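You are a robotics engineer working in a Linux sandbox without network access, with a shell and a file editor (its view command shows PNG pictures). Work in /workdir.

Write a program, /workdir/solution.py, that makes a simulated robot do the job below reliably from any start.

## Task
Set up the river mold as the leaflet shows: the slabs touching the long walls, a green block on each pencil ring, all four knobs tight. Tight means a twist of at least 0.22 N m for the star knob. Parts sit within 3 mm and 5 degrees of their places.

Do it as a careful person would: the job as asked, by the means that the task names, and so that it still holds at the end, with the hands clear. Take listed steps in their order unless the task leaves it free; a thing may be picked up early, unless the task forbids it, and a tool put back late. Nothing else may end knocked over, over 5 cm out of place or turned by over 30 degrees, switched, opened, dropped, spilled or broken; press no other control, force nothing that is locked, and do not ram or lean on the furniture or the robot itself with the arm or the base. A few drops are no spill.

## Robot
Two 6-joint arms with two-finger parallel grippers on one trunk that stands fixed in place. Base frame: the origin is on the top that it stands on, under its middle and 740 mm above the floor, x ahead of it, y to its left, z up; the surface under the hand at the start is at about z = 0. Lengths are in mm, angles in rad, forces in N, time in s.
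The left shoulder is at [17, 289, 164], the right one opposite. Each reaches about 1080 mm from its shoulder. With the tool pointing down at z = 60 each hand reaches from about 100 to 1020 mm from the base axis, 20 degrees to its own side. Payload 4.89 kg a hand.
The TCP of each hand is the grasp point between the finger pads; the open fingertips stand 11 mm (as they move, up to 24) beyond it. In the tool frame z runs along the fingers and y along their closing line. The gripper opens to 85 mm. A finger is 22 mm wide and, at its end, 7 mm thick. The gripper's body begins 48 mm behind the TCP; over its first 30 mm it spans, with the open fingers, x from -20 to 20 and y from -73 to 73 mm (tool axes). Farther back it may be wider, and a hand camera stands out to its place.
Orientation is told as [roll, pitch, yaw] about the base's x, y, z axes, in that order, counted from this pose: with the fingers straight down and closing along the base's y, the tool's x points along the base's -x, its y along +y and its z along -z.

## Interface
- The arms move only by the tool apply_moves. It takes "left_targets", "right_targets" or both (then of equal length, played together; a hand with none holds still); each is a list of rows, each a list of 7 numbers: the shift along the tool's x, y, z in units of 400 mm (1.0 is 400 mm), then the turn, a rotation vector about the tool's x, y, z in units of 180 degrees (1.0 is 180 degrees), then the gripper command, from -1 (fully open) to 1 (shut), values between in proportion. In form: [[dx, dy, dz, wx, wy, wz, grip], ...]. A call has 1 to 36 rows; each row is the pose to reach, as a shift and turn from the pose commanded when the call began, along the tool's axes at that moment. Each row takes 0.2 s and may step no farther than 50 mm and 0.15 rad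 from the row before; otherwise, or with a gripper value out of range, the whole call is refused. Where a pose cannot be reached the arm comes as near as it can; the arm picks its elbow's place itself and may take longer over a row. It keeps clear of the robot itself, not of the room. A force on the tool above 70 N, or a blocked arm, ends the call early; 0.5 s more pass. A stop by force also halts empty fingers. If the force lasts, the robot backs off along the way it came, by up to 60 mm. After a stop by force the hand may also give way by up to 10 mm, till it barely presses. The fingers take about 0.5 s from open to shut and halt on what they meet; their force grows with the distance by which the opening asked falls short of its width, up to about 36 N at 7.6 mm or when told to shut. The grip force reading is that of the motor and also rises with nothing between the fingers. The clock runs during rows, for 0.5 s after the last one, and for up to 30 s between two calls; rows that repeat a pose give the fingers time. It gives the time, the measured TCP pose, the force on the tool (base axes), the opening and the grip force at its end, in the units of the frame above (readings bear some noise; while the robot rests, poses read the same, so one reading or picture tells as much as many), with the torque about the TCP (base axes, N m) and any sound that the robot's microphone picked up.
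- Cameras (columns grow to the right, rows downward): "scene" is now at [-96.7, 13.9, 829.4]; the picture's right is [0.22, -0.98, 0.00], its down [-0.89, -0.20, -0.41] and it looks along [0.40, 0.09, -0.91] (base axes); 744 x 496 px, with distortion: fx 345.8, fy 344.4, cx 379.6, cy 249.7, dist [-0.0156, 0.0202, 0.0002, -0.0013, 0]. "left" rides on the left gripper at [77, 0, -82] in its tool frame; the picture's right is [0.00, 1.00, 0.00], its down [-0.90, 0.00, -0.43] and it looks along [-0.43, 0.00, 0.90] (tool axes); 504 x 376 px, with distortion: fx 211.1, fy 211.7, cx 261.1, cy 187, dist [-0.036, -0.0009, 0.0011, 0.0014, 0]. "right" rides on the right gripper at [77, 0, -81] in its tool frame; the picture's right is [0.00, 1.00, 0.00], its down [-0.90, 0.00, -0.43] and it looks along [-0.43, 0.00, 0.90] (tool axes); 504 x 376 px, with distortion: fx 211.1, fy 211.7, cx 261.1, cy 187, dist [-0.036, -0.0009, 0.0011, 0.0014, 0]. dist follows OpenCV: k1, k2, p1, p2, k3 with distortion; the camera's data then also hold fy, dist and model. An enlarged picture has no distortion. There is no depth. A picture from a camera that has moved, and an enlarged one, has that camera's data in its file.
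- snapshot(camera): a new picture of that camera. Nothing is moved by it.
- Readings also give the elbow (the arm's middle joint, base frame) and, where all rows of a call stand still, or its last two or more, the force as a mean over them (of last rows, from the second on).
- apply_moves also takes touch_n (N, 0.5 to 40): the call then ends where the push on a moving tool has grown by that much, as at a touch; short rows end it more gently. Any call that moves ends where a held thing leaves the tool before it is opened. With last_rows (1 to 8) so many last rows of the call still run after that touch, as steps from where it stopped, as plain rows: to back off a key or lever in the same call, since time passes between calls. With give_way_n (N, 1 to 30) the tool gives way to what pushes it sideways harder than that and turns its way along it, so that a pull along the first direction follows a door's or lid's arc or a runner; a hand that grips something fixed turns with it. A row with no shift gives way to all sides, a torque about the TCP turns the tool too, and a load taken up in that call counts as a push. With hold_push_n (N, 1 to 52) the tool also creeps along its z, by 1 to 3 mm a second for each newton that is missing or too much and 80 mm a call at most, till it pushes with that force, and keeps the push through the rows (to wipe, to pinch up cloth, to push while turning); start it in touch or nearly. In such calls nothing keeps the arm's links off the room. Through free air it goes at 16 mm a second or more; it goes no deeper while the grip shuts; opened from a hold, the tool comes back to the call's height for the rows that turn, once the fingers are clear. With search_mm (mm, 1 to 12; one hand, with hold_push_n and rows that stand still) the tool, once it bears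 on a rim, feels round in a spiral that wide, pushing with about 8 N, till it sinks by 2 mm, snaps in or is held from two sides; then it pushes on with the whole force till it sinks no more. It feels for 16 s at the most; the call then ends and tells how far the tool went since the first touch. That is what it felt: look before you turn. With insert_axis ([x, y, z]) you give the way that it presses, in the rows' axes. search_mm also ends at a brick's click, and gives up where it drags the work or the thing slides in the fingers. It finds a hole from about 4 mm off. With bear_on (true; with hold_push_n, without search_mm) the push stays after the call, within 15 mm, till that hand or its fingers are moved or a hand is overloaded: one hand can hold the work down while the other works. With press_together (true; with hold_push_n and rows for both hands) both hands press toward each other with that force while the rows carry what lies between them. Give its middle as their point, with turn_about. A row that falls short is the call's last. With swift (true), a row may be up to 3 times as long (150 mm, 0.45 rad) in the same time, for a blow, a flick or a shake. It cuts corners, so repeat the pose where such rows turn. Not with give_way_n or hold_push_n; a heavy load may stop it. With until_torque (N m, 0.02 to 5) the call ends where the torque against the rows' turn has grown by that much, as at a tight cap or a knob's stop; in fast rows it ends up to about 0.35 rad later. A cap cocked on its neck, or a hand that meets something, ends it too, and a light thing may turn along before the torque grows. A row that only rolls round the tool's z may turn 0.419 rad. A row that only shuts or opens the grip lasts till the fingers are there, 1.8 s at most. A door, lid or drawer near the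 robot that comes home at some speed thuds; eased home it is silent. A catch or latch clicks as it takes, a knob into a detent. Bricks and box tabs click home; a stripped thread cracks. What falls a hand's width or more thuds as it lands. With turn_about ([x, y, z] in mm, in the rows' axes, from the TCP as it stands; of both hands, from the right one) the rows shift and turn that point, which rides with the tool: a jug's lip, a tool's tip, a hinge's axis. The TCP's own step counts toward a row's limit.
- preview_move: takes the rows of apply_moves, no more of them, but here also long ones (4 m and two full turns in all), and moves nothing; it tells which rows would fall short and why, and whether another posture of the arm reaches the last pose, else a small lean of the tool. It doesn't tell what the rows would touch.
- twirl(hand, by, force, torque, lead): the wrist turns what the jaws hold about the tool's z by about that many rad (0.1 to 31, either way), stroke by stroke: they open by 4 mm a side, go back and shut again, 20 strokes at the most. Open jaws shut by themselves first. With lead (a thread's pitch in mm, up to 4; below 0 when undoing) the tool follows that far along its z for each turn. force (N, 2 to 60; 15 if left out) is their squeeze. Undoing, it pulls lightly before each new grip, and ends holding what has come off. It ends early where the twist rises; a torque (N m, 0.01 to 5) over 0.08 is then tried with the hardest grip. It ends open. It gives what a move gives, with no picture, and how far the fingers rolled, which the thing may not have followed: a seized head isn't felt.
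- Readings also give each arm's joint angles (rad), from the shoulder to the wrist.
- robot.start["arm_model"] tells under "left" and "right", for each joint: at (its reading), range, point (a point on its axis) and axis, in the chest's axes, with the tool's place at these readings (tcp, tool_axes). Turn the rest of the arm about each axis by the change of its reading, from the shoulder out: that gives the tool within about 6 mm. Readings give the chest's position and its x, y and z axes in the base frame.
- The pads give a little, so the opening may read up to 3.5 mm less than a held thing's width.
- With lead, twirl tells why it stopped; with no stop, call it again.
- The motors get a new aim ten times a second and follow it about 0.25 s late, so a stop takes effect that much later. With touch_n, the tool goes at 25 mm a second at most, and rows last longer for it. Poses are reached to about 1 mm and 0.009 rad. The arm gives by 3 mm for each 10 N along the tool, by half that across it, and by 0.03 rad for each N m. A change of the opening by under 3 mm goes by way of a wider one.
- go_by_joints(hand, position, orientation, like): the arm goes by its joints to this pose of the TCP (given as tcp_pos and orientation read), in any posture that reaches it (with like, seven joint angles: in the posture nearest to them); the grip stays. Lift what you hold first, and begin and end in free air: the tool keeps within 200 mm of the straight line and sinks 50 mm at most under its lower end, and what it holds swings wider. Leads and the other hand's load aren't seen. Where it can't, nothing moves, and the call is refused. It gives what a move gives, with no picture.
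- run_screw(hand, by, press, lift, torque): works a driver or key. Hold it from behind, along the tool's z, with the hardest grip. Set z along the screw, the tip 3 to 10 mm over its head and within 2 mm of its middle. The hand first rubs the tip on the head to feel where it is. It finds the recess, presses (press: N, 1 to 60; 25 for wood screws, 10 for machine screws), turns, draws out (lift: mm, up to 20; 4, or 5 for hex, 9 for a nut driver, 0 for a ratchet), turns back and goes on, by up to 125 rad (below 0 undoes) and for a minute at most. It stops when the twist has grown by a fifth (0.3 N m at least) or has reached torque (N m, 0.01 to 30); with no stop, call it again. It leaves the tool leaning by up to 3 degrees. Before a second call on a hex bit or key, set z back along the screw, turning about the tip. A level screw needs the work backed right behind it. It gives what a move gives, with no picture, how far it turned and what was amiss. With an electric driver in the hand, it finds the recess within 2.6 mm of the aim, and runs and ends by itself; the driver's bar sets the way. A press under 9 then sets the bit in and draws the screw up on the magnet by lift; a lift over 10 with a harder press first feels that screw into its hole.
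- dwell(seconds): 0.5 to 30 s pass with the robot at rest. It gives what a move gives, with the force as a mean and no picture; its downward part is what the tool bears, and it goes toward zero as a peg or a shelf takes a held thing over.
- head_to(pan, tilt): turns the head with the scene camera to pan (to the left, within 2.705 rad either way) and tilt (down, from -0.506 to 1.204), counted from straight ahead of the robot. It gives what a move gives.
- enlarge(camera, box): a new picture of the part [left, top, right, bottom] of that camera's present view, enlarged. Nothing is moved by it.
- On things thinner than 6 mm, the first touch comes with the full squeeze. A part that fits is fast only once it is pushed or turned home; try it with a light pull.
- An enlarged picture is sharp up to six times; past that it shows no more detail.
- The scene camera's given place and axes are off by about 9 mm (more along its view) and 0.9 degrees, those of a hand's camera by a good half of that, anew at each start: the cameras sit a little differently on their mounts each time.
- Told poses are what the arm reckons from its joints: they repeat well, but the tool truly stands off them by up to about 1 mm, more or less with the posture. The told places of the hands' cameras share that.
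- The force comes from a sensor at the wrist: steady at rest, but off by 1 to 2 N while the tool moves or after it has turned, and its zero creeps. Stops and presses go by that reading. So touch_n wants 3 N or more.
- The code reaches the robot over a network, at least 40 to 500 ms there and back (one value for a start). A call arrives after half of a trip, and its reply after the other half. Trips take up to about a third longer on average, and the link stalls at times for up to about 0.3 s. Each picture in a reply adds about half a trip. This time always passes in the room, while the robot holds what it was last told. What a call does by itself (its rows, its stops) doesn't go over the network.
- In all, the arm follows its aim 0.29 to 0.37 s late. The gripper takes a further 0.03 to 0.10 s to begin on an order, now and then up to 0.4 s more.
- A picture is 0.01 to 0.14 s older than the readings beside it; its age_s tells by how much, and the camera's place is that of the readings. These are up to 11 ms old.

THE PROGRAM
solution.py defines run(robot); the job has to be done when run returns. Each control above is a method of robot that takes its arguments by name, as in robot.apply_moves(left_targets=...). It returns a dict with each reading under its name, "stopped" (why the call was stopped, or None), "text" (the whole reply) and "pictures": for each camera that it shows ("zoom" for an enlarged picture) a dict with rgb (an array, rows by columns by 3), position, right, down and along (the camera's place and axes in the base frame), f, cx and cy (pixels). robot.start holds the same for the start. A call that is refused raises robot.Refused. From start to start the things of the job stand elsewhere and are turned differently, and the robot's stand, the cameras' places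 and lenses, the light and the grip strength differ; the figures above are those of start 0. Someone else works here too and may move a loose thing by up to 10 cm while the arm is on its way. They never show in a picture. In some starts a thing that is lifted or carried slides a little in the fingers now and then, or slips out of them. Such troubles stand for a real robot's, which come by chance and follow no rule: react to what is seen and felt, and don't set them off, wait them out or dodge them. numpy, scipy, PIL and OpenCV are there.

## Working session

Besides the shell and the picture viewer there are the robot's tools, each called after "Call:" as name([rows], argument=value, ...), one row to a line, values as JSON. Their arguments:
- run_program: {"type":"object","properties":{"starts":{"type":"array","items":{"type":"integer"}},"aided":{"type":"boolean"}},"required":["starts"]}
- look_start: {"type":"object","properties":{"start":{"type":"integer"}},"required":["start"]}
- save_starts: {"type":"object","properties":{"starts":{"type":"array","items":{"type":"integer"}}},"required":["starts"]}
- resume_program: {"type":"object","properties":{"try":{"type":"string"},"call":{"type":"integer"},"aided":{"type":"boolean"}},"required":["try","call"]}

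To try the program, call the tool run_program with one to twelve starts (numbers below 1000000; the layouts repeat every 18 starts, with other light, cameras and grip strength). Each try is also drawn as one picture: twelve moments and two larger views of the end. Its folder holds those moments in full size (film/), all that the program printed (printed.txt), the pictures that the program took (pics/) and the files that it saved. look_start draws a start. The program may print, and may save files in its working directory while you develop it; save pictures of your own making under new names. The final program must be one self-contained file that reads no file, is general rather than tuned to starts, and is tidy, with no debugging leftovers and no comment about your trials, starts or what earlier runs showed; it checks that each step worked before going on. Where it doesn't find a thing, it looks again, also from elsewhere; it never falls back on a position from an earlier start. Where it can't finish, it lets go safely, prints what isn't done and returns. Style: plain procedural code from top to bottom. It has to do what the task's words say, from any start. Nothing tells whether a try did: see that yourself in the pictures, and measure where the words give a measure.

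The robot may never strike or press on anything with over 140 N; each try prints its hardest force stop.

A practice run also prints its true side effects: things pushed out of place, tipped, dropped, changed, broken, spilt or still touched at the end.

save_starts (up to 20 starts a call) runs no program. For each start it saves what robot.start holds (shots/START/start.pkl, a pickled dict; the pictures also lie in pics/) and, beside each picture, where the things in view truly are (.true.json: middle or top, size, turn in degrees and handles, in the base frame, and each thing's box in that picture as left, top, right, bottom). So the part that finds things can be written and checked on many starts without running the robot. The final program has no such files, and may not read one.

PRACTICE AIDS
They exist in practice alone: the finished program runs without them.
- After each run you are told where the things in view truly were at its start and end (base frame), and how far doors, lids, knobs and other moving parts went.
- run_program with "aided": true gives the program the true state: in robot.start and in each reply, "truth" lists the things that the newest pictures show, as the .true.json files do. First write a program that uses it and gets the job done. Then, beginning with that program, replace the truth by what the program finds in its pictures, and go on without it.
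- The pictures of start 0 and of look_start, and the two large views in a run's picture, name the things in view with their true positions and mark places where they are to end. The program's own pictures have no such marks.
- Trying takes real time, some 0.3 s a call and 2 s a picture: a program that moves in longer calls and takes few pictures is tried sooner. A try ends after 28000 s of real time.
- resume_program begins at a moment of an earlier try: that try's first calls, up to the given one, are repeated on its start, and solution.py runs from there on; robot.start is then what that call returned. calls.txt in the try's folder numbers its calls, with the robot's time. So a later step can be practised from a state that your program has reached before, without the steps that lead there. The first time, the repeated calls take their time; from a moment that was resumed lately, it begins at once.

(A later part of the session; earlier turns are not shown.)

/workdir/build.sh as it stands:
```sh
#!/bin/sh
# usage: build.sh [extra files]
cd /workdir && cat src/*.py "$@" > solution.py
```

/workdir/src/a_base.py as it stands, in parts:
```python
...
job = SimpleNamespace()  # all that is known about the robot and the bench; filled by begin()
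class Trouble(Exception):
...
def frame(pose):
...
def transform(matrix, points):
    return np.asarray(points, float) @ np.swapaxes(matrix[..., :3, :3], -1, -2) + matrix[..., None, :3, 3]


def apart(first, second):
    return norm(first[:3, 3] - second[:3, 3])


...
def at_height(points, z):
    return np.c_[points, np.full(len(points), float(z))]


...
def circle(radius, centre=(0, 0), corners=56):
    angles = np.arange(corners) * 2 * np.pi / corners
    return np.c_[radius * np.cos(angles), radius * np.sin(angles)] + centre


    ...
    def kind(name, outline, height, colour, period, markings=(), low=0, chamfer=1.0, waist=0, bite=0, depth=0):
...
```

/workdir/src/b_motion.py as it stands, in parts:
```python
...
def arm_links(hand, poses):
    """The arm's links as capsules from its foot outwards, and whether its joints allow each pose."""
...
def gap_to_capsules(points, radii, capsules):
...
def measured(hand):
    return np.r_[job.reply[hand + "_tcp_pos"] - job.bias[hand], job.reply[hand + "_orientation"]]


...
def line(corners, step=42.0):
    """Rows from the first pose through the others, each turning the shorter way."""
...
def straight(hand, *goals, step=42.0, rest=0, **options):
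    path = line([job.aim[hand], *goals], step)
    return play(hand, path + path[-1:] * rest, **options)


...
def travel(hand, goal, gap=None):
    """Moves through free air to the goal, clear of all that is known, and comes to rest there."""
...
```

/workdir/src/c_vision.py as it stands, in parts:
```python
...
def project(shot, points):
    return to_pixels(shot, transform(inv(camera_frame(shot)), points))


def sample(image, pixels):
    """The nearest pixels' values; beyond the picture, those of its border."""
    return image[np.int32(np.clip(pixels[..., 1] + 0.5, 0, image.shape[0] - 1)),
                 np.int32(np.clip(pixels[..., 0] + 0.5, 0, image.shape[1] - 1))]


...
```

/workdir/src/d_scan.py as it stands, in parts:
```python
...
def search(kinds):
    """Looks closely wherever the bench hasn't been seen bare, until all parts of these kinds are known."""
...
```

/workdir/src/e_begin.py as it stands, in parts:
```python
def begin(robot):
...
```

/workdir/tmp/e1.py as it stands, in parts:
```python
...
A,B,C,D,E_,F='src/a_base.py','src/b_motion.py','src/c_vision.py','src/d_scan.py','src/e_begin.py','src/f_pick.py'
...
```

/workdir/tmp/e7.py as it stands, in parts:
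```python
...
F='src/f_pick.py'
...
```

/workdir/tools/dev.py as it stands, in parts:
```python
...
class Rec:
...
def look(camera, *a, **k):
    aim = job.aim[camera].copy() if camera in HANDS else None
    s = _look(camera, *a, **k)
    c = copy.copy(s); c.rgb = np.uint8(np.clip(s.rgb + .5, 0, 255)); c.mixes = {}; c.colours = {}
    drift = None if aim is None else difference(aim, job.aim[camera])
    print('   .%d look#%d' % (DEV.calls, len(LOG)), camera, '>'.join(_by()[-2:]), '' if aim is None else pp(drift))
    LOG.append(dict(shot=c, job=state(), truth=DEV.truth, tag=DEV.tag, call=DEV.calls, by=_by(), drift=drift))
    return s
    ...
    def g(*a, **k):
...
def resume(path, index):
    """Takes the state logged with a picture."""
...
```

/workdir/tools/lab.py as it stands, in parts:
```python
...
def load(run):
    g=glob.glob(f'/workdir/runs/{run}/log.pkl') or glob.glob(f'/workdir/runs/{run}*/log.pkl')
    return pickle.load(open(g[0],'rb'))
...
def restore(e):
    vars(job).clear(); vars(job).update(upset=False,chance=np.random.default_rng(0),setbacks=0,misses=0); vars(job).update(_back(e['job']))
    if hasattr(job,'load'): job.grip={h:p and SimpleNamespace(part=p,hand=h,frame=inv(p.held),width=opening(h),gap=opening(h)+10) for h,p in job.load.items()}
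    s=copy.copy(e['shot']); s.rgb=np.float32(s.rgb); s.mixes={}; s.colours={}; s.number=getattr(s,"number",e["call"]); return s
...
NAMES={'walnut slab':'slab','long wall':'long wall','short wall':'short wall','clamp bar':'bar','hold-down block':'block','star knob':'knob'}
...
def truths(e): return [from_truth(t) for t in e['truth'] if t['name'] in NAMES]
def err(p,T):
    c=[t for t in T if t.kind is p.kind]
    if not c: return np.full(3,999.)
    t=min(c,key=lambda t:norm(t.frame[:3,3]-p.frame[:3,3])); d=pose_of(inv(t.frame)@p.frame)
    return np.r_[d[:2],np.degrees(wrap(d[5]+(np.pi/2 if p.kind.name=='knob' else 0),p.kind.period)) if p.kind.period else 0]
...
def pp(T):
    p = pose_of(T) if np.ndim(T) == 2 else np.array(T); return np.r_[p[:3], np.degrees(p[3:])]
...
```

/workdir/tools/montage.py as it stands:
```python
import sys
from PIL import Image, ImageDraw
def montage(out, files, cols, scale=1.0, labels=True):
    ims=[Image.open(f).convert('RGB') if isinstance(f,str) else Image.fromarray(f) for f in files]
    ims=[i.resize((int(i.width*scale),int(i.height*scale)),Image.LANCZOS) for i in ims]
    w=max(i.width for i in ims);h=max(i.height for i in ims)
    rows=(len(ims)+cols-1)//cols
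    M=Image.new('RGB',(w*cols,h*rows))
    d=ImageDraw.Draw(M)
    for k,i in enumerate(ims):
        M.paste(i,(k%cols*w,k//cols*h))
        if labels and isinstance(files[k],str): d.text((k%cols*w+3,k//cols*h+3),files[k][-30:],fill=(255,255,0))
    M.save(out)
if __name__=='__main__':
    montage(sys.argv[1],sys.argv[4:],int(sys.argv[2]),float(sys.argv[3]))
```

View /workdir/tmp/m1.png

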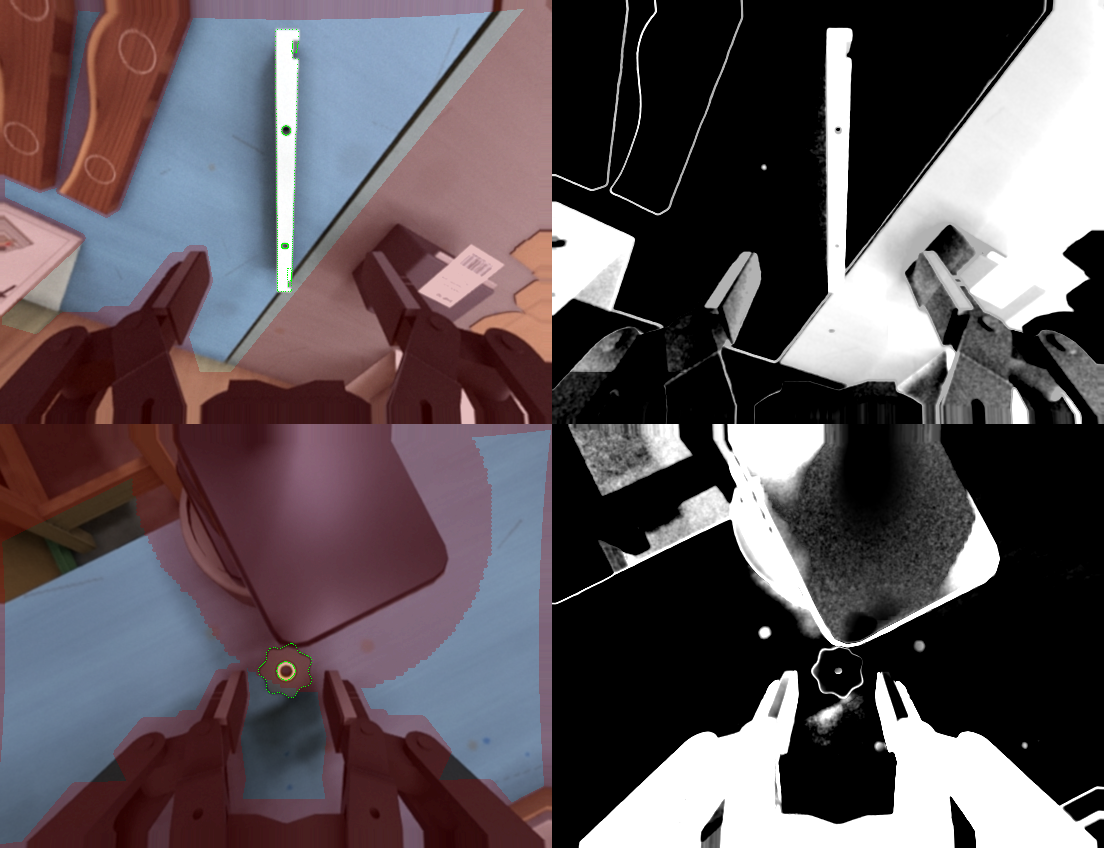

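```bash
cd /workdir && cat > tmp/f2.py <<'E'
from lab import *
# colour statistics of the true parts in all hand pictures
import collections
for r in sorted(glob.glob('runs/01[36]_*')):
    L=load(r[5:]); D=collections.defaultdict(list)
    for k,e in enumerate(L):
        if k<12 or not set(e['by'])&{'view','pick_up'}: continue
        s=restore(e)
        if s.camera not in job.blue: continue
        logs=np.log(s.rgb+8)-job.blue[s.camera]
        for p in job.loose:
            n=p.kind.name
            if abs(err(p,truths(e))[:2]).max()>3: continue
            pts=at_height(circle(11 if p.kind.round else 3,corners=12),p.kind.height)
            px=project(s,transform(p.frame,pts))
            if not ((px>30)&(px<np.array(s.rgb.shape[1::-1])-30)).all() or apart(p.frame,s.told)>320 or not (sample(s.seen,px).all() or n=='knob' and apart(p.frame,s.told)<190): continue
            v=np.median(sample(logs,px),0); D[n,s.camera].append((v[0],v[0]-v[2]))
    print(r[5:],' '.join(f"{n[:5]}/{c[0]} {np.min(v,0)[1]:.2f}..{np.max(v,0)[1]:.2f}" for (n,c),v in sorted(D.items()) if n!='block' and len(v)>2))
E
./py tmp/f2.py
```

```text
013_start12 bar/r 0.86..1.00 long /l 0.36..0.41 short/r 0.32..0.39 slab/l 0.74..0.94
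013_start15 bar/r 0.83..0.98 knob/r 0.27..0.46 long /l 0.30..0.42 short/r 0.33..0.39 slab/l 0.73..0.94
013_start16 bar/r 0.86..0.98 knob/r 0.27..0.50 long /l 0.37..0.43 short/r 0.33..0.36 slab/l 0.80..0.95
013_start3 bar/r 0.78..1.02 knob/r 0.28..0.52 long /l 0.36..0.45 short/r 0.34..0.42 slab/l 0.59..0.96
013_start8 bar/r 0.88..1.00 knob/r 0.26..0.53 long /l 0.30..0.42 short/r 0.33..0.36 slab/l 0.66..0.87
013_start9 bar/r 0.23..0.99 knob/r 0.28..0.39 long /l 0.35..0.41 short/r 0.33..0.42 slab/l 0.77..0.89
016_start10 long /l 0.35..0.40
016_start11 bar/r 0.88..1.08 knob/r 0.27..0.55 long /l 0.25..0.41 short/r 0.34..0.38 slab/l 0.75..0.90
016_start13 bar/r 0.75..0.99 knob/r 0.13..0.47 long /l 0.36..0.40 short/r 0.35..0.40 slab/l 0.66..0.89
016_start27 bar/r 0.29..0.97 knob/r 0.17..0.47 long /l 0.33..0.40 short/r 0.34..0.41 slab/l 0.66..0.90
016_start30 bar/r 0.22..1.00 knob/r 0.26..0.50 long /l 0.33..0.39 short/r 0.32..0.50 slab/l 0.70..0.89
016_start38 bar/r 0.89..0.99 knob/r 0.26..0.49 long /l 0.31..0.39 short/r 0.31..0.38 slab/l 0.62..0.83
016_start5 bar/r 0.90..1.01 knob/r 0.27..0.34 long /l 0.36..0.44 short/r 0.34..0.38 slab/l 0.76..0.85
016_start6 bar/r 0.88..1.04 knob/r 0.15..0.50 long /l 0.36..0.42 short/r 0.33..0.41 slab/l 0.68..0.87
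```

```bash
cd /workdir && cat > tmp/f3.py <<'E'
from lab import *
# truth of in-hand error at each check_hold picture vs. the measurement
import re
for r in sorted(glob.glob('runs/'+sys.argv[1]+'_*')):
    L=load(r[5:]); T=open(r+'/log.txt').read().split('\n'); k=None
    for i,l in enumerate(T):
        m=re.search(r'look#(\d+)',l)
        if m: k=int(m[1])
        if l.startswith('CHECK_HOLD'):
            s=restore(L[k]); g=job.grip[s.camera]; F=frame(job.aim[s.camera])@inv(g.frame)@g.part.kind.middle
            c=[t for t in L[k]['truth'] if NAMES.get(t['name'])==g.part.kind.name]
            if not c: print(r[9:],k,l,'no truth'); continue
            t=min(c,key=lambda t:norm(t['centre']-F[:3,3])); d=frame(job.aim[s.camera])[:3,:3].T@(t['centre']-F[:3,3])
            v=[float(x) for x in re.findall(r'-?[\d.]+',l)]
            bad=any('slid' in x for x in T[i:i+5])
            if bad or abs(v[3])>1.2 or abs(v[1])>3 or abs(v[2])>2.5 or v[4]<.5 or abs(d[0])>1.5 or t['tilt']>2 or abs(d[2])>3: print(r[9:],k,' '.join(l.split()[1:]),'true',d.round(1),t['tilt'],'ALARM'*bad)
E
./py tmp/f3.py 016; ./pr 016 'FEEL_TOP|PUSH_SLAB|INSTALL block|PLATE_ERR|feel_in|PUT_DOWN' 120 | awk '/^==/{printf "\n%s\n",$2;next}{printf "%s | ", $0}' | sed 's/INSTALL block/B/g; s/PUSH_SLAB/S/g; s/FEEL_TOP/F/g; s/PLATE_ERROR/P/g'
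```

```text
start11 34 short wall [ 0.45 -0.46 -0.49 0.45 0.45] true [ 1.1 -0.1  0.2] 0 
start11 39 short wall [ 0.61 -0.67 -0.42 0.61 0.46] true [ 1.1 -0.2 -0.3] 0 
start11 101 knob [0.06 1.35 0.24 1.27 0.84] true [ 1.5 -0.5  0.3] 1 
start11 109 knob [-0.29 1.35 0.26 0.93 0.87] true [ 1.6 -1.3 -0.4] 1 
start13 112 knob [-0.25 1.15 -0.05 0.79 0.49] true [ 0.2 -1.2 -0.7] 2 
start13 126 knob [-0.49 0.99 0.23 0.4 0.48] true [-0.2 -0.4 -0.1] 1 
start27 30 long wall [0.55 0.56 0.05 0.55 0.49] true [ 0.2  0.5 -0.1] 0 
start27 35 short wall [0.29 0.55 0.56 0.29 0.42] true [-0.9  0.6 -0.2] 0 
start27 123 knob [-0.02 0.83 0.09 0.73 0.39] true [ 0.7  0.8 -0.5] 0 
start30 33 short wall [ 0.56 -0.04 -0.41 0.56 0.21] true [1.2 0.1 0.6] 0 ALARM
start30 47 short wall [-1.38 1.13 0.03 -1.38 0.69] true [ 1.4 -0.9  0.2] 0 
start30 53 slab [ 0.29 0.06 -0.36 0.29 0.98] true [-1.5  0.2  0.5] 0 
start30 62 slab [1.23 2.26 0.47 1.23 0.38] true [ 1.   2.  -4.6] 11 
start30 76 block [ 0.53 0.97 -0.47 1.4 1. ] true [ 1.2 -0.3  1. ] 1 
start30 95 bar [0.88 0.37 0.05 0.88 0.93] true [ 1.6 -0.4 -0.7] 0 
start30 100 bar [2.25 0.17 0.3 2.25 0.93] true [ 0.6 -0.3  0.5] 0 ALARM
start30 107 bar [2.17 0.24 0.31 2.17 0.93] true [ 0.4 -0.8  0.4] 0 ALARM
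start30 114 bar [ 2.11 -0.04 0.36 2.11 0.92] true [ 0.4 -0.1  0.2] 0 ALARM
start30 121 bar [0.57 0.68 0.04 0.57 0.96] true [ 1.6 -0.6  0.1] 1 
start30 148 knob [ 0.41 0.94 -0.25 1.26 0.38] true [1.2 0.6 0.5] 1 
start38 124 knob [ 0.14 1.23 -0.29 1.24 0.7 ] true [-0.4  0.4  0.6] 2 
start5 28 short wall [-0.09 -3.87 -2.19 -0.09 0.96] true [ 1.3 -0.2 -0.2] 0 
start5 33 short wall [ 1.79 -3.95 -2.33 1.79 0.9 ] true [ 1.3 -0.7  0.5] 0 ALARM
start5 40 short wall [ 0.19 -4.44 -2.09 0.19 0.92] true [ 0.4 -0.9  0. ] 0 
start5 45 slab [-0.55 0.68 -5.09 -0.55 1. ] true [-0.3  0.1 -1.4] 5 ALARM
start5 71 block [ 0.71 -0.27 -0.58 0.46 1. ] true [ 1.5 -0.5  0.6] 1 
start6 40 short wall [0.45 0.14 0.04 0.45 0.13] true [0.2 0.9 0.2] 1 ALARM
start6 82 block [ 1.26 1.09 -0.65 2.24 1. ] true [-0.   0.7  1.5] 2 ALARM
start6 113 knob [0.16 0.73 0.07 0.82 0.48] true [-0.5  1.7  0. ] 2 
start6 128 knob [-0.16 0.95 0.1 0.7 0.41] true [-0.1  1.6  0.1] 1 

/workdir/runs/016_start10

/workdir/runs/016_start11
P [0.02 0.76] 0.98 | P [1.23 0.76] 1.0 | S False [-1.87 0.44 -0.03 -0. 0. -0.17] 0.63 | S True [-1.74 0.37 -0.04 -0. 0. -0.12] 0.62 | S True [-0.99 0.62 -0.06 0. -0. 0.14] 0.94 | B [-0.25 0.31] 0.71 | B [0.8 0.93] 0.76 | B [1.04 0.39] 0.94 | B [0.57 0.14] 0.78 | F knob -0.6 | F knob -0.9 | 
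/workdir/runs/016_start13
P [0.74 0.08] 0.99 | P [ 0.52 -0.36] 1.0 | S False [-1.54 0.34 -0.03 -0. 0. -0.2 ] 0.67 | S True [-1.38 0.55 -0.03 -0. 0. -0.23] 0.63 | S True [-1.19 0.5 -0.03 0. -0. 0.03] 0.97 | B [ 0.83 -0.03] 0.72 | B [1.18 0.37] 0.69 | B [0.57 0.69] 0.99 | B [0.98 0.44] 0.92 |  [295 t=512.8 r insert>feel_in [283.2 160.7 110.6 0.1 0. -1.4] F [-0.9, 0.3, -0.3] T [-0.1, -0.06, -0.02] w 35.7 the rig | F knob 0.9 | F knob 1.2 |  [353 t=927.5 r insert>feel_in [287. 20.6 111.2 -0.3 17.6 -2.9] F [-0.6, 0.4, 0.5] T [-0.03, -0.07, 0.01] w 36.5 the rig | F knob 1.0 |  [384 t=1146.0 r insert>feel_in [450.1 20.9 111.7 -0.1 -17. 3.2] F [-0.4, 1.0, 0.8] T [-0.03, -0.08, 0.02] w 36.5 the ri | F knob 1.0 | 
/workdir/runs/016_start27
P [0.38 0.44] 0.99 | P [0.66 0.06] 1.0 | S False [-1.45 0.39 -0.04 -0. 0. -0.18] 0.69 | S True [-1.04 0.3 -0.03 -0. 0. -0.14] 0.69 | S True [-1.42 0.78 -0.06 0. -0. 0.05] 0.97 | B [-0.22 0.12] 0.7 | B [0.98 0.88] 0.81 | B [1.47 1.06] 1.0 | B [ 0.06 -0.69] 1.0 | F knob -0.1 | F knob 0.3 | F knob -0.0 | F knob -0.2 | 
/workdir/runs/016_start30
P [-0.05 0.51] 0.97 | PUT_DOWN short wall [ 462. -180. 0. 0. 0. 22.35] [ 462.52 -179.79 47.71 0. -0.06 22.35] | P [-0.06 0.62] 0.91 | P [0.81 0.47] 1.0 | S False [-1.1 0.3 -0.03 -0. 0. -0.27] 0.66 | S True [-1.03 0.28 -0.03 -0. 0. -0.24] 0.63 | S True [-1.79 1.37 -0.01 -0. 0. 0.25] 0.51 | B [0.57 0.45] 0.72 | B [-0.41 0.04] 0.76 | B [0.18 0.37] 1.0 | B [-0.26 0.09] 0.91 | PUT_DOWN bar [ 372. -216. 0. 0. 0. 0.] [ 372.64 -216. 26.14 0. 0.07 0. ] | PUT_DOWN bar [ 372. -234. 0. 0. 0. 0.] [ 372.73 -234. 26.66 0. -0.03 0. ] | PUT_DOWN bar [ 426. -216. 0. 0. 0. 0.] [ 426.44 -216. 26.38 0. -0.02 0. ] | F knob -0.7 | F knob -0.7 |  [424 t=1105.5 r insert>feel_in [288. 19.6 110.2 0.5 25.9 -1. ] F [-3.1, 6.8, 14.0] T [0.21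, 0.21, -0.07] w 35.6 the rig | F knob -0.5 |  [458 t=1326.2 r insert>feel_in [462.2 20.4 110.6 -0.3 43.1 1.1] F [0.4, 0.1, 0.2] T [-0.05, 0.05, 0.01] w 36.3 the righ | F knob -0.7 | 
/workdir/runs/016_start38
P [0.6 0.05] 0.99 | P [ 0.62 -0.04] 1.0 | S False [-1.3 0.25 -0.03 -0. 0. -0.18] 0.64 | S True [-1.46 -0.05 -0.03 -0. 0. -0.15] 0.62 | PUT_DOWN slab [300. 324. 0. 0. 0. 0.] [377.97 330.57 26.08 0. 25.69 0. ] | S True [-1.62 0.83 -0.07 0. 0. 0.08] 0.99 | B [-0.19 0.41] 0.76 | B [0.19 0.72] 0.8 | B [0.35 0.48] 0.96 | B [0.1 0.54] 0.95 |  [323 t=669.5 r insert>feel_in [284.1 159.6 108.5 0.6 0. -1.8] F [-0.9, -4.6, 11.4] T [0.09, 0.1, 0.04] w 36.3 the right | F knob -0.8 | F knob -1.1 | F knob -0.8 | F knob -0.7 | 
/workdir/runs/016_start5
P [-0.08 0.21] 0.98 | P [0.69 0. ] 1.0 | PUT_DOWN short wall [ 464. -154. 0. 0. 0. 0.] [ 464.4 -154. 48.23 0. 0.35 0. ] | P [0.77 0.02] 1.0 | PUT_DOWN slab [356. 512. 0. 0. 0. 0.] [384.19 519.86 26.62 0. -0.07 0. ] | S False [-1.13 0.44 -0.06 -0. 0. -0.26] 0.72 | S True [-1.06 0.25 -0.04 -0. 0. -0.19] 0.69 | S True [-1.52 0.47 -0.05 0. -0. 0.05] 0.98 | B [0.45 0.79] 0.79 | B [1.11 0.9 ] 0.81 | B [1.18 0.66] 0.98 | B [0.94 0.52] 1.0 | 
/workdir/runs/016_start6
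P [-0.22 0.69] 0.88 | P [0.63 0.56] 1.0 | PUT_DOWN short wall [ 444. -140. 0. 0. 0. 0.] [ 445.21 -140. 47.71 0. 0.05 0. ] | P [0.68 0.57] 1.0 | S False [-0.86 0.7 -0.03 -0. 0. -0.21] 0.7 | S True [-1.03 0.37 -0.04 -0. 0. -0.15] 0.68 | S True [-1.7 0.32 -0.07 0. -0. 0.12] 0.99 | B [ 0.43 -0.19] 0.8 | B [0.84 0.83] 0.76 | PUT_DOWN block [ 462. -194. 0. 0. 0. -24.82] [ 462.48 -194.08 29.22 0. 0.02 -9.92] | B [1.1 0.55] 0.96 | B [1.27 0.7 ] 1.0 |  [311 t=547.2 r insert>feel_in [284.3 159.8 109.3 -0.1 -0.4 -0.6] F [2.5, -0.7, -0.4] T [-0.05, 0.0, -0.04] w 35.2 the r | F knob 0.3 |  [343 t=776.6 r insert>feel_in [454. 160.9 109.3 -1.2 0.4 -1.1] F [-12.3, -21.1, 13.0] T [-0.24, 0.03, 0.04] w 35.2 the  | F knob 0.3 | F knob 0.1 | F knob 0.5 | 
```

```bash
cd /workdir && ./pr 016_start27 . 200 | grep -m1 -B11 -A8 "PUSH_SLAB"; ./pr 016 'feel_in' 400 | grep -v == | cut -c95-
```

```text
 [118 t=260.2 l insert>lower [401.3 61.2 44.3 0. -0.3 -90. ] F [-0.6, 0.2, 0.6] T [-0.21, -0.04, -0.04] w 47.7 r14 TOUCH
INSERT slab 0.0
 .119 t=262.1 l let_go>set_gap [401.2 61.2 44.3 0. -0.3 -90. ] F [-0.1, -0.4, -0.4] T [0.07, -0.02, 0.01] w 52.7 
 .120 t=264.5 l set_up>install [400.7 61.9 114. 0. -0.3 -90. ] F [0.0, 0.1, -0.2] T [0.0, -0.01, -0.01] w 52.7 
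 .121 t=266.7 l push_slab>travel [351.9 90.8 78. 0. 0.2 -77.3] F [0.6, -0.1, 0.4] T [0.02, 0.09, 0.0] w 0.0 
 .122 look#46 left install>push_slab [-0.53 0.49 -0.55 -0.04 0.2 0.12]
 .123 t=269.6 l install>push_slab [352. 89.9 53.7 0.3 -0.3 -77.3] F [0.0, -0.1, -0.1] T [0.01, 0.0, 0.01] w 0.0 
 .124 t=272.9 l install>push_slab [381.1 90.5 54.1 0. -0.2 -77.2] F [-9.6, 0.5, 2.9] T [-0.02, 0.05, 0.08] w 0.0 
 .125 t=274.9 l install>push_slab [383.6 90.8 93.7 0.4 -0.3 -77.3] F [-0.4, -0.3, -0.2] T [0.05, -0.05, -0.01] w 0.0 
 .126 t=277.1 l push_slab>travel [378.9 110.2 173.2 0.2 -0.2 -77.3] F [-0.3, 0.0, 0.1] T [0.0, -0.04, -0.01] w 84.9 
 .127 look#47 left install>push_slab [-1.07 0.13 -0.3 0.15 -0.21 0.12]
PUSH_SLAB False [-1.45 0.39 -0.04 -0. 0. -0.18] 0.69
 .128 t=280.2 l push_slab>travel [372.1 91.9 78.8 0. 0. -77.7] F [-0.3, 0.0, -0.1] T [0.0, -0.04, -0.01] w 0.0 
 .129 look#48 left install>push_slab [ 0.12 0.09 0.53 0.01 0.01 -0.14]
 .130 t=283.1 l install>push_slab [372. 91.9 53.1 0. 0. -77.7] F [0.1, 0.1, 0.5] T [-0.01, 0.0, 0.02] w 0.0 
 [131 t=285.3 l install>push_slab [380.4 91.8 53.2 -0.3 0.2 -77.4] F [-1.1, -0.4, 0.5] T [0.01, 0.02, 0.0] w 0.0 r6 TOUCH
 .132 t=287.3 l install>push_slab [375.1 91.8 93.7 0. 0.1 -77.5] F [-0.5, 0.0, -0.8] T [0.0, -0.06, -0.01] w 0.0 
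 .133 t=289.4 l push_slab>travel [370.3 111.9 173.5 0.1 -0.2 -77.5] F [-0.1, -0.2, -0.9] T [0.02, -0.02, -0.03] w 85.2 
 .134 look#49 left install>push_slab [-0.85 0.32 0.28 0.42 -0.34 -0.08]
PUSH_SLAB True [-1.04 0.3 -0.03 -0. 0. -0.14] 0.69
.06, -0.02] w 35.7 the right tool went since the first touch: [0.1, -0.1, -0.1] | r8 it sank and bears again, or is held from two sides
0.07, 0.01] w 36.5 the right tool went since the first touch: [-0.1, -1.5, -9.9] | r8 it sank and bears again, or is held from two sides
-0.08, 0.02] w 36.5 the right tool went since the first touch: [0.0, -0.2, -0.1] | r8 it sank and bears again, or is held from two sides
.21, -0.07] w 35.6 the right tool went since the first touch: [0.1, -0.2, -1.1]
.05, 0.01] w 36.3 the right tool went since the first touch: [0.3, 1.0, -8.5] | r8 it sank and bears again, or is held from two sides
.1, 0.04] w 36.3 the right tool went since the first touch: [0.0, -0.3, -1.1]
, 0.0, -0.04] w 35.2 the right tool went since the first touch: [-0.2, 0.0, -0.8]
4, 0.03, 0.04] w 35.2 the right tool went since the first touch: [0.5, 1.1, -0.9]
```

```bash
cd /workdir && cat runs/0*/log.txt runs/00*/printed.txt 2>/dev/null | grep -o "stopped in row.*" | sed 's/stopped in row [0-9]* ([a-z]* hand): //' | cut -c1-170 | sed 's/[0-9.]\+/N/g' | sort | uniq -c | sort -rn | head; cat runs/01[36]*/log.txt | grep '^   \[' | grep -v "TOUCH\|twirl\|tighten\|first touch\|forearm" | cut -c1-330 | head -20
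```

```text
    210 TOUCH
     35 the force on the tool changed by as much as was asked; the commanded pose now lies on the row's line, as far along as the tool got
     25 the arm was blocked (forearm on something outside); the commanded pose is now the measured one
     12 it sank and bears again, or is held from two sides; the commanded pose is now the measured one
     10 the held thing left the tool; the commanded pose is now the measured one
      2 the force on the tool passed its limit at N N (the readings are from after the stop); the commanded pose is now the measured one
      2 the arm was blocked (forearm on something outside); the commanded pose is now the measured one [-N, -N, N] N
      1 the held thing left the tool; the commanded pose is now the measured one N
      1 the arm was blocked (forearm on something outside); the commanded pose is now the measured one [N, N, N] N
      1 the arm was blocked (forearm on something outside); the commanded pose is now the measured one [N, -N, N] N
   [148 t=262.1 l pick_up>pick_up [305.5 393.   51.6   0.1   8.9   8. ] F [0.1, -0.2, -1.3] T [0.02, 0.05, -0.01] w 0.0 stopped in row 3 (left hand): the held thing left the tool; the commanded pose is now the measured one
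   [63 t=134.8 l carry>travel [283.8  90.3 162.9   0.1   0.   90.3] F [-0.5, -4.9, -2.3] T [0.69, -0.14, 0.02] w 20.2 the left upper arm leant on something, up to 13 N
   [120 t=238.8 l insert>travel [400.7  61.7 115.2  -0.4  -0.3 -89.9] F [-0.7, 0.7, -5.9] T [-0.23, -0.11, 0.13] w 47.6 the left upper arm leant on something, up to 5 N
   [297 t=588.4 r park>travel [ 480.7 -320.3  300.5    0.    -0.2    0. ] F [0.9, 0.1, -0.9] T [-0.02, 0.12, 0.0] w 85.3 hardest press of base, trunk or arm so far: 160 N | stops so far: 12
```

```bash
cd /workdir && grep -B3 "upper arm leant" runs/01*/log.txt | sed 's/  */ /g' | cut -c1-200; grep -c "leant" runs/0*/log.txt | grep -v ":0"
```

```text
runs/013_start8/log.txt- .60 t=127.3 l pick_up>set_gap [339.7 579. 47.7 -0.1 0. -7.8] F [0.1, -0.8, 0.3] T [0.06, 0.02, 0.02] w 20.2 
runs/013_start8/log.txt- .61 look#26 left pick_up>pick_up [ 0.11 0.96 0.12 -0.01 -0.06 0.04]
runs/013_start8/log.txt- .62 t=129.3 l pick_up>pick_up [339.5 577.7 79.9 -0.1 0. -7.8] F [0.0, 0.1, -2.7] T [-0.05, -0.01, 0.01] w 20.2 
runs/013_start8/log.txt: [63 t=134.8 l carry>travel [283.8 90.3 162.9 0.1 0. 90.3] F [-0.5, -4.9, -2.3] T [0.69, -0.14, 0.02] w 20.2 the left upper arm leant on something, up to 13 N
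--
runs/016_start5/log.txt- .117 t=231.4 l pick_up>set_gap [311.5 323.5 26.2 0. 0. 0.7] F [0.1, -0.3, -0.2] T [0.07, 0.1, -0.02] w 47.6 
runs/016_start5/log.txt- .118 look#43 left pick_up>pick_up [-0.31 0.49 -0.38 -0.03 -0.07 0.22]
runs/016_start5/log.txt- .119 t=233.5 l pick_up>pick_up [312.2 322.9 52. 0. 0. 0.7] F [-0.5, -0.4, -2.0] T [0.08, -0.11, -0.03] w 47.6 
runs/016_start5/log.txt: [120 t=238.8 l insert>travel [400.7 61.7 115.2 -0.4 -0.3 -89.9] F [-0.7, 0.7, -5.9] T [-0.23, -0.11, 0.13] w 47.6 the left upper arm leant on something, up to 5 N
runs/013_start8/log.txt:1
runs/016_start5/log.txt:13
```

```bash
cd /workdir && cat > tmp/f4.py <<'E'
from lab import *
L=load('016_start5'); restore(L[43]); h='left'
job.aim[h]=np.r_[312.2,322.9,52,0,0,np.radians(.7)]
goal=np.r_[400.7,61.7,115.2,0,0,-np.pi/2]
def play(hand,path,**k):
    path=np.array(line([job.aim[h]]+path,8)); g=job.grip[h]
    links,_=arm_links(h,path); P=transform(frame(path),transform(inv(g.frame),g.part.kind.body))
    G=np.array([gap_to_capsules(P,0,[l]) for l in links[:5]])
    for i in np.argsort(G.min(0))[:3]:
        print(pp(path[i]),G[:,i]); l=links[G[:,i].argmin()]; d=[gap_to_capsules(p[None,None],0,[(l[0][i],l[1][i],l[2])])[0] for p in P[i]]; p=P[i][np.argmin(d)]
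        ax=(links[1][1][i]-links[1][0][i])/150; q=p-job.base[h]; print(p,'along',q@ax,'radial',norm(q-ax*(q@ax)))
    return True
S.play=play; travel(h,goal)
E
./py tmp/f4.py
```

```text
Traceback (most recent call last):
  File "/workdir/tmp/f4.py", line 13, in <module>
    S.play=play; travel(h,goal)
                 ~~~~~~^^^^^^^^
  File "/workdir/solution.py", line 433, in travel
    if not play(hand, sum(legs, []) + [goal] * 2):
           ~~~~^^^^^^^^^^^^^^^^^^^^^^^^^^^^^^^^^^
  File "/workdir/tmp/f4.py", line 7, in play
    links,_=arm_links(h,path); P=transform(frame(path),transform(inv(g.frame),g.part.kind.body))
                                                                     ^^^^^^^
AttributeError: 'NoneType' object has no attribute 'frame'
```

```bash
cd /workdir && sed -i "s/restore(L\[43\]); h='left'/restore(L[44]); h='left'/" tmp/f4.py && ./py tmp/f4.py
```

```text
[312.2 322.9 145.2   0.    0.    0.7] [ 51.02  16.14  26.3  426.61 221.71]
[155.27 300.08 138.78] along 132.96715030389026 radial 80.14414551635909
[312.2 322.9 145.2   0.    0.    0.7] [ 51.02  16.14  26.3  426.61 221.71]
[155.27 300.08 138.78] along 132.96715030389026 radial 80.14414551635909
[312.2  322.9  137.43   0.     0.     0.7 ] [ 51.02  18.93  29.08 432.22 221.71]
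[155.27 300.08 131.01] along 132.96715030389026 radial 82.92630818072504
```

```bash
cd /workdir && cat > tools/x1.py <<'E'
def run(robot):
    begin(robot); resume('/workdir/runs/016_start5/log.pkl', 44); job.reply = robot.start
    h = 'left'; job.aim[h] = measured(h); look(h)
    for z in (80, 100, 115, 130, 145):
        straight(h, np.r_[312.2, 322.9, z, 0, 0, 0.012], rest=2)
    look(h); look('scene')
    a = job.aim[h].copy(); b = np.r_[400.7, 61.7, 145, 0, 0, -np.pi / 2]
    for t in (.05, .1, .15, .2, .3, .4, .6):
        straight(h, a + t * (b - a), rest=2)
E
./build.sh tools/x1.py tools/dev.py; sed -n 118,122p runs/016_start5/calls.txt | cut -c1-200
```

```text
118 231.7 s snapshot
119 233.5 s apply_moves
120 238.8 s apply_moves
121 239.1 s snapshot
122 241.2 s apply_moves
```

Call:
resume_program(try="016_start5", call=119, aided=true)

```text
start 5: the program ran to its end; ended at 254 s after 15 calls; force stops 0; side effects: mould slab0 is still touched; picture: runs/017_start5/film.png
truly, at the start (base frame, mm): walnut slab middle [283.0, 315.0, 10.0], turned 0.0 degrees; long wall middle [526.0, 485.0, 22.0], turned 4.0 degrees; short wall middle [402.0, -111.0, 22.0], turned -82.0 degrees; clamp bar middle [574.0, -256.0, 7.0], turned -86.0 degrees; walnut slab middle [354.0, 409.0, 10.0], turned 1.0 degrees; short wall middle [410.0, -161.0, 22.0], turned -85.0 degrees; clamp bar middle [453.0, -327.0, 7.0], turned -90.0 degrees; hold-down block middle [498.0, 81.0, 12.0], turned -128.0 degrees; hold-down block middle [356.0, -209.0, 12.0], turned 170.0 degrees; hold-down block middle [415.0, -247.0, 12.0], turned 84.0 degrees; hold-down block middle [198.0, 104.0, 12.0], turned -125.0 degrees; star knob middle [231.0, -246.0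, 10.0], turned 133.0 degrees; star knob middle [334.0, -438.0, 10.0], turned -64.0 degrees; star knob middle [420.0, -417.0, 10.0], turned -131.0 degrees; star knob middle [221.0, -314.0, 10.0], turned -134.0 degrees; leaflet middle [639.0, 127.0, 133.0], turned -90.0 degrees
truly, at the end (base frame, mm): walnut slab middle [341.0, 185.0, 126.0], turned -55.0 degrees; long wall middle [453.0, 91.0, 40.0], turned -90.0 degrees; short wall middle [368.0, -45.0, 40.0], turned -90.0 degrees; clamp bar middle [574.0, -256.0, 7.0], turned -86.0 degrees; walnut slab middle [354.0, 409.0, 10.0], turned 1.0 degrees; long wall middle [283.0, 91.0, 40.0], turned 90.0 degrees; short wall middle [369.0, 227.0, 40.0], turned -90.0 degrees; clamp bar middle [453.0, -327.0, 7.0], turned -90.0 degrees; hold-down block middle [498.0, 81.0, 12.0], turned -128.0 degrees; hold-down block middle [356.0, -209.0, 12.0], turned 170.0 degrees; hold-down block middle [415.0, -247.0, 12.0], turned 84.0 degrees; hold-down block middle [198.0, 104.0, 12.0], turned -125.0 degrees; star knob middle [231.0, -246.0, 10.0], turned 133.0 degrees; star knob middle [334.0, -438.0, 10.0], turned -64.0 degrees; star knob middle [420.0, -417.0, 10.0], turned -131.0 degrees; star knob middle [221.0, -314.0, 10.0], turned -134.0 degrees
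real 34 cpu 0 pictures 3
   .136 t=253.8 l  [363.8 165.9 143.8  -0.5   0.3 -54.1] F [-1.2, 0.8, -4.5] T [-0.19, -0.2, 0.05] w 47.6
```

```bash
cd /workdir && ./pr 017 . 200
```

```text
== /workdir/runs/017_start5
 .122 look#0 left [-0.35 -0.18 -0.17 0. -0.08 -0.01]
 .123 t=235.6 l [311.7 322.9 79.7 0. 0.3 0.7] F [0.3, 0.4, -3.1] T [-0.04, -0.03, -0.04] w 47.6 
 .124 t=237.1 l [311.8 323.1 99.6 0. 0.2 0.7] F [0.1, 0.2, -2.5] T [-0.03, -0.03, -0.03] w 47.6 
 .125 t=238.6 l [312. 323. 114.7 0. 0.2 0.7] F [0.6, 0.1, -2.9] T [-0.02, 0.04, -0.01] w 47.6 
 .126 t=240.1 l [312.3 322.8 129.1 0. 0. 0.6] F [0.2, -0.4, -3.3] T [0.09, -0.29, -0.03] w 47.6 
 [127 t=241.6 l [312.8 322.7 144.5 0. -0.2 0.7] F [3.1, -1.7, -3.2] T [0.09, -0.44, 0.24] w 47.6 the left upper arm leant on something, up to 5 N
 .128 look#1 left [ 1.16 -0.51 0.24 0.05 -0.25 0.07]
 .129 look#2 scene 
 .130 t=244.0 l [316.5 309.9 144.4 0. 0.3 -4.2] F [-0.3, 0.3, -2.1] T [-0.04, -0.08, -0.01] w 47.6 
 .131 t=245.5 l [320.1 296.9 145.1 0. 0.2 -8.5] F [-0.2, 0.4, -2.4] T [-0.06, -0.08, -0.01] w 47.6 
 .132 t=247.0 l [325.1 283.8 144.4 0. 0.1 -13. ] F [-0.6, 0.8, -2.1] T [-0.11, -0.14, 0.0] w 47.6 
 .133 t=248.5 l [329.4 270.5 144.5 -0.1 0.3 -17.6] F [-0.2, -0.2, -3.2] T [0.01, -0.06, 0.01] w 47.6 
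 .134 t=250.2 l [337.5 244.9 144.1 -0.4 0.1 -26.6] F [-0.1, 1.0, -3.3] T [-0.17, -0.06, 0.02] w 47.6 
 .135 t=251.9 l [347. 218.5 143.9 -0.3 0.1 -35.7] F [-1.2, 0.8, -4.0] T [-0.15, -0.22, 0.03] w 47.6 
 .136 t=253.8 l [363.8 165.9 143.8 -0.5 0.3 -54.1] F [-1.2, 0.8, -4.5] T [-0.19, -0.2, 0.05] w 47.6 
real 34 cpu 0 pictures 3
```

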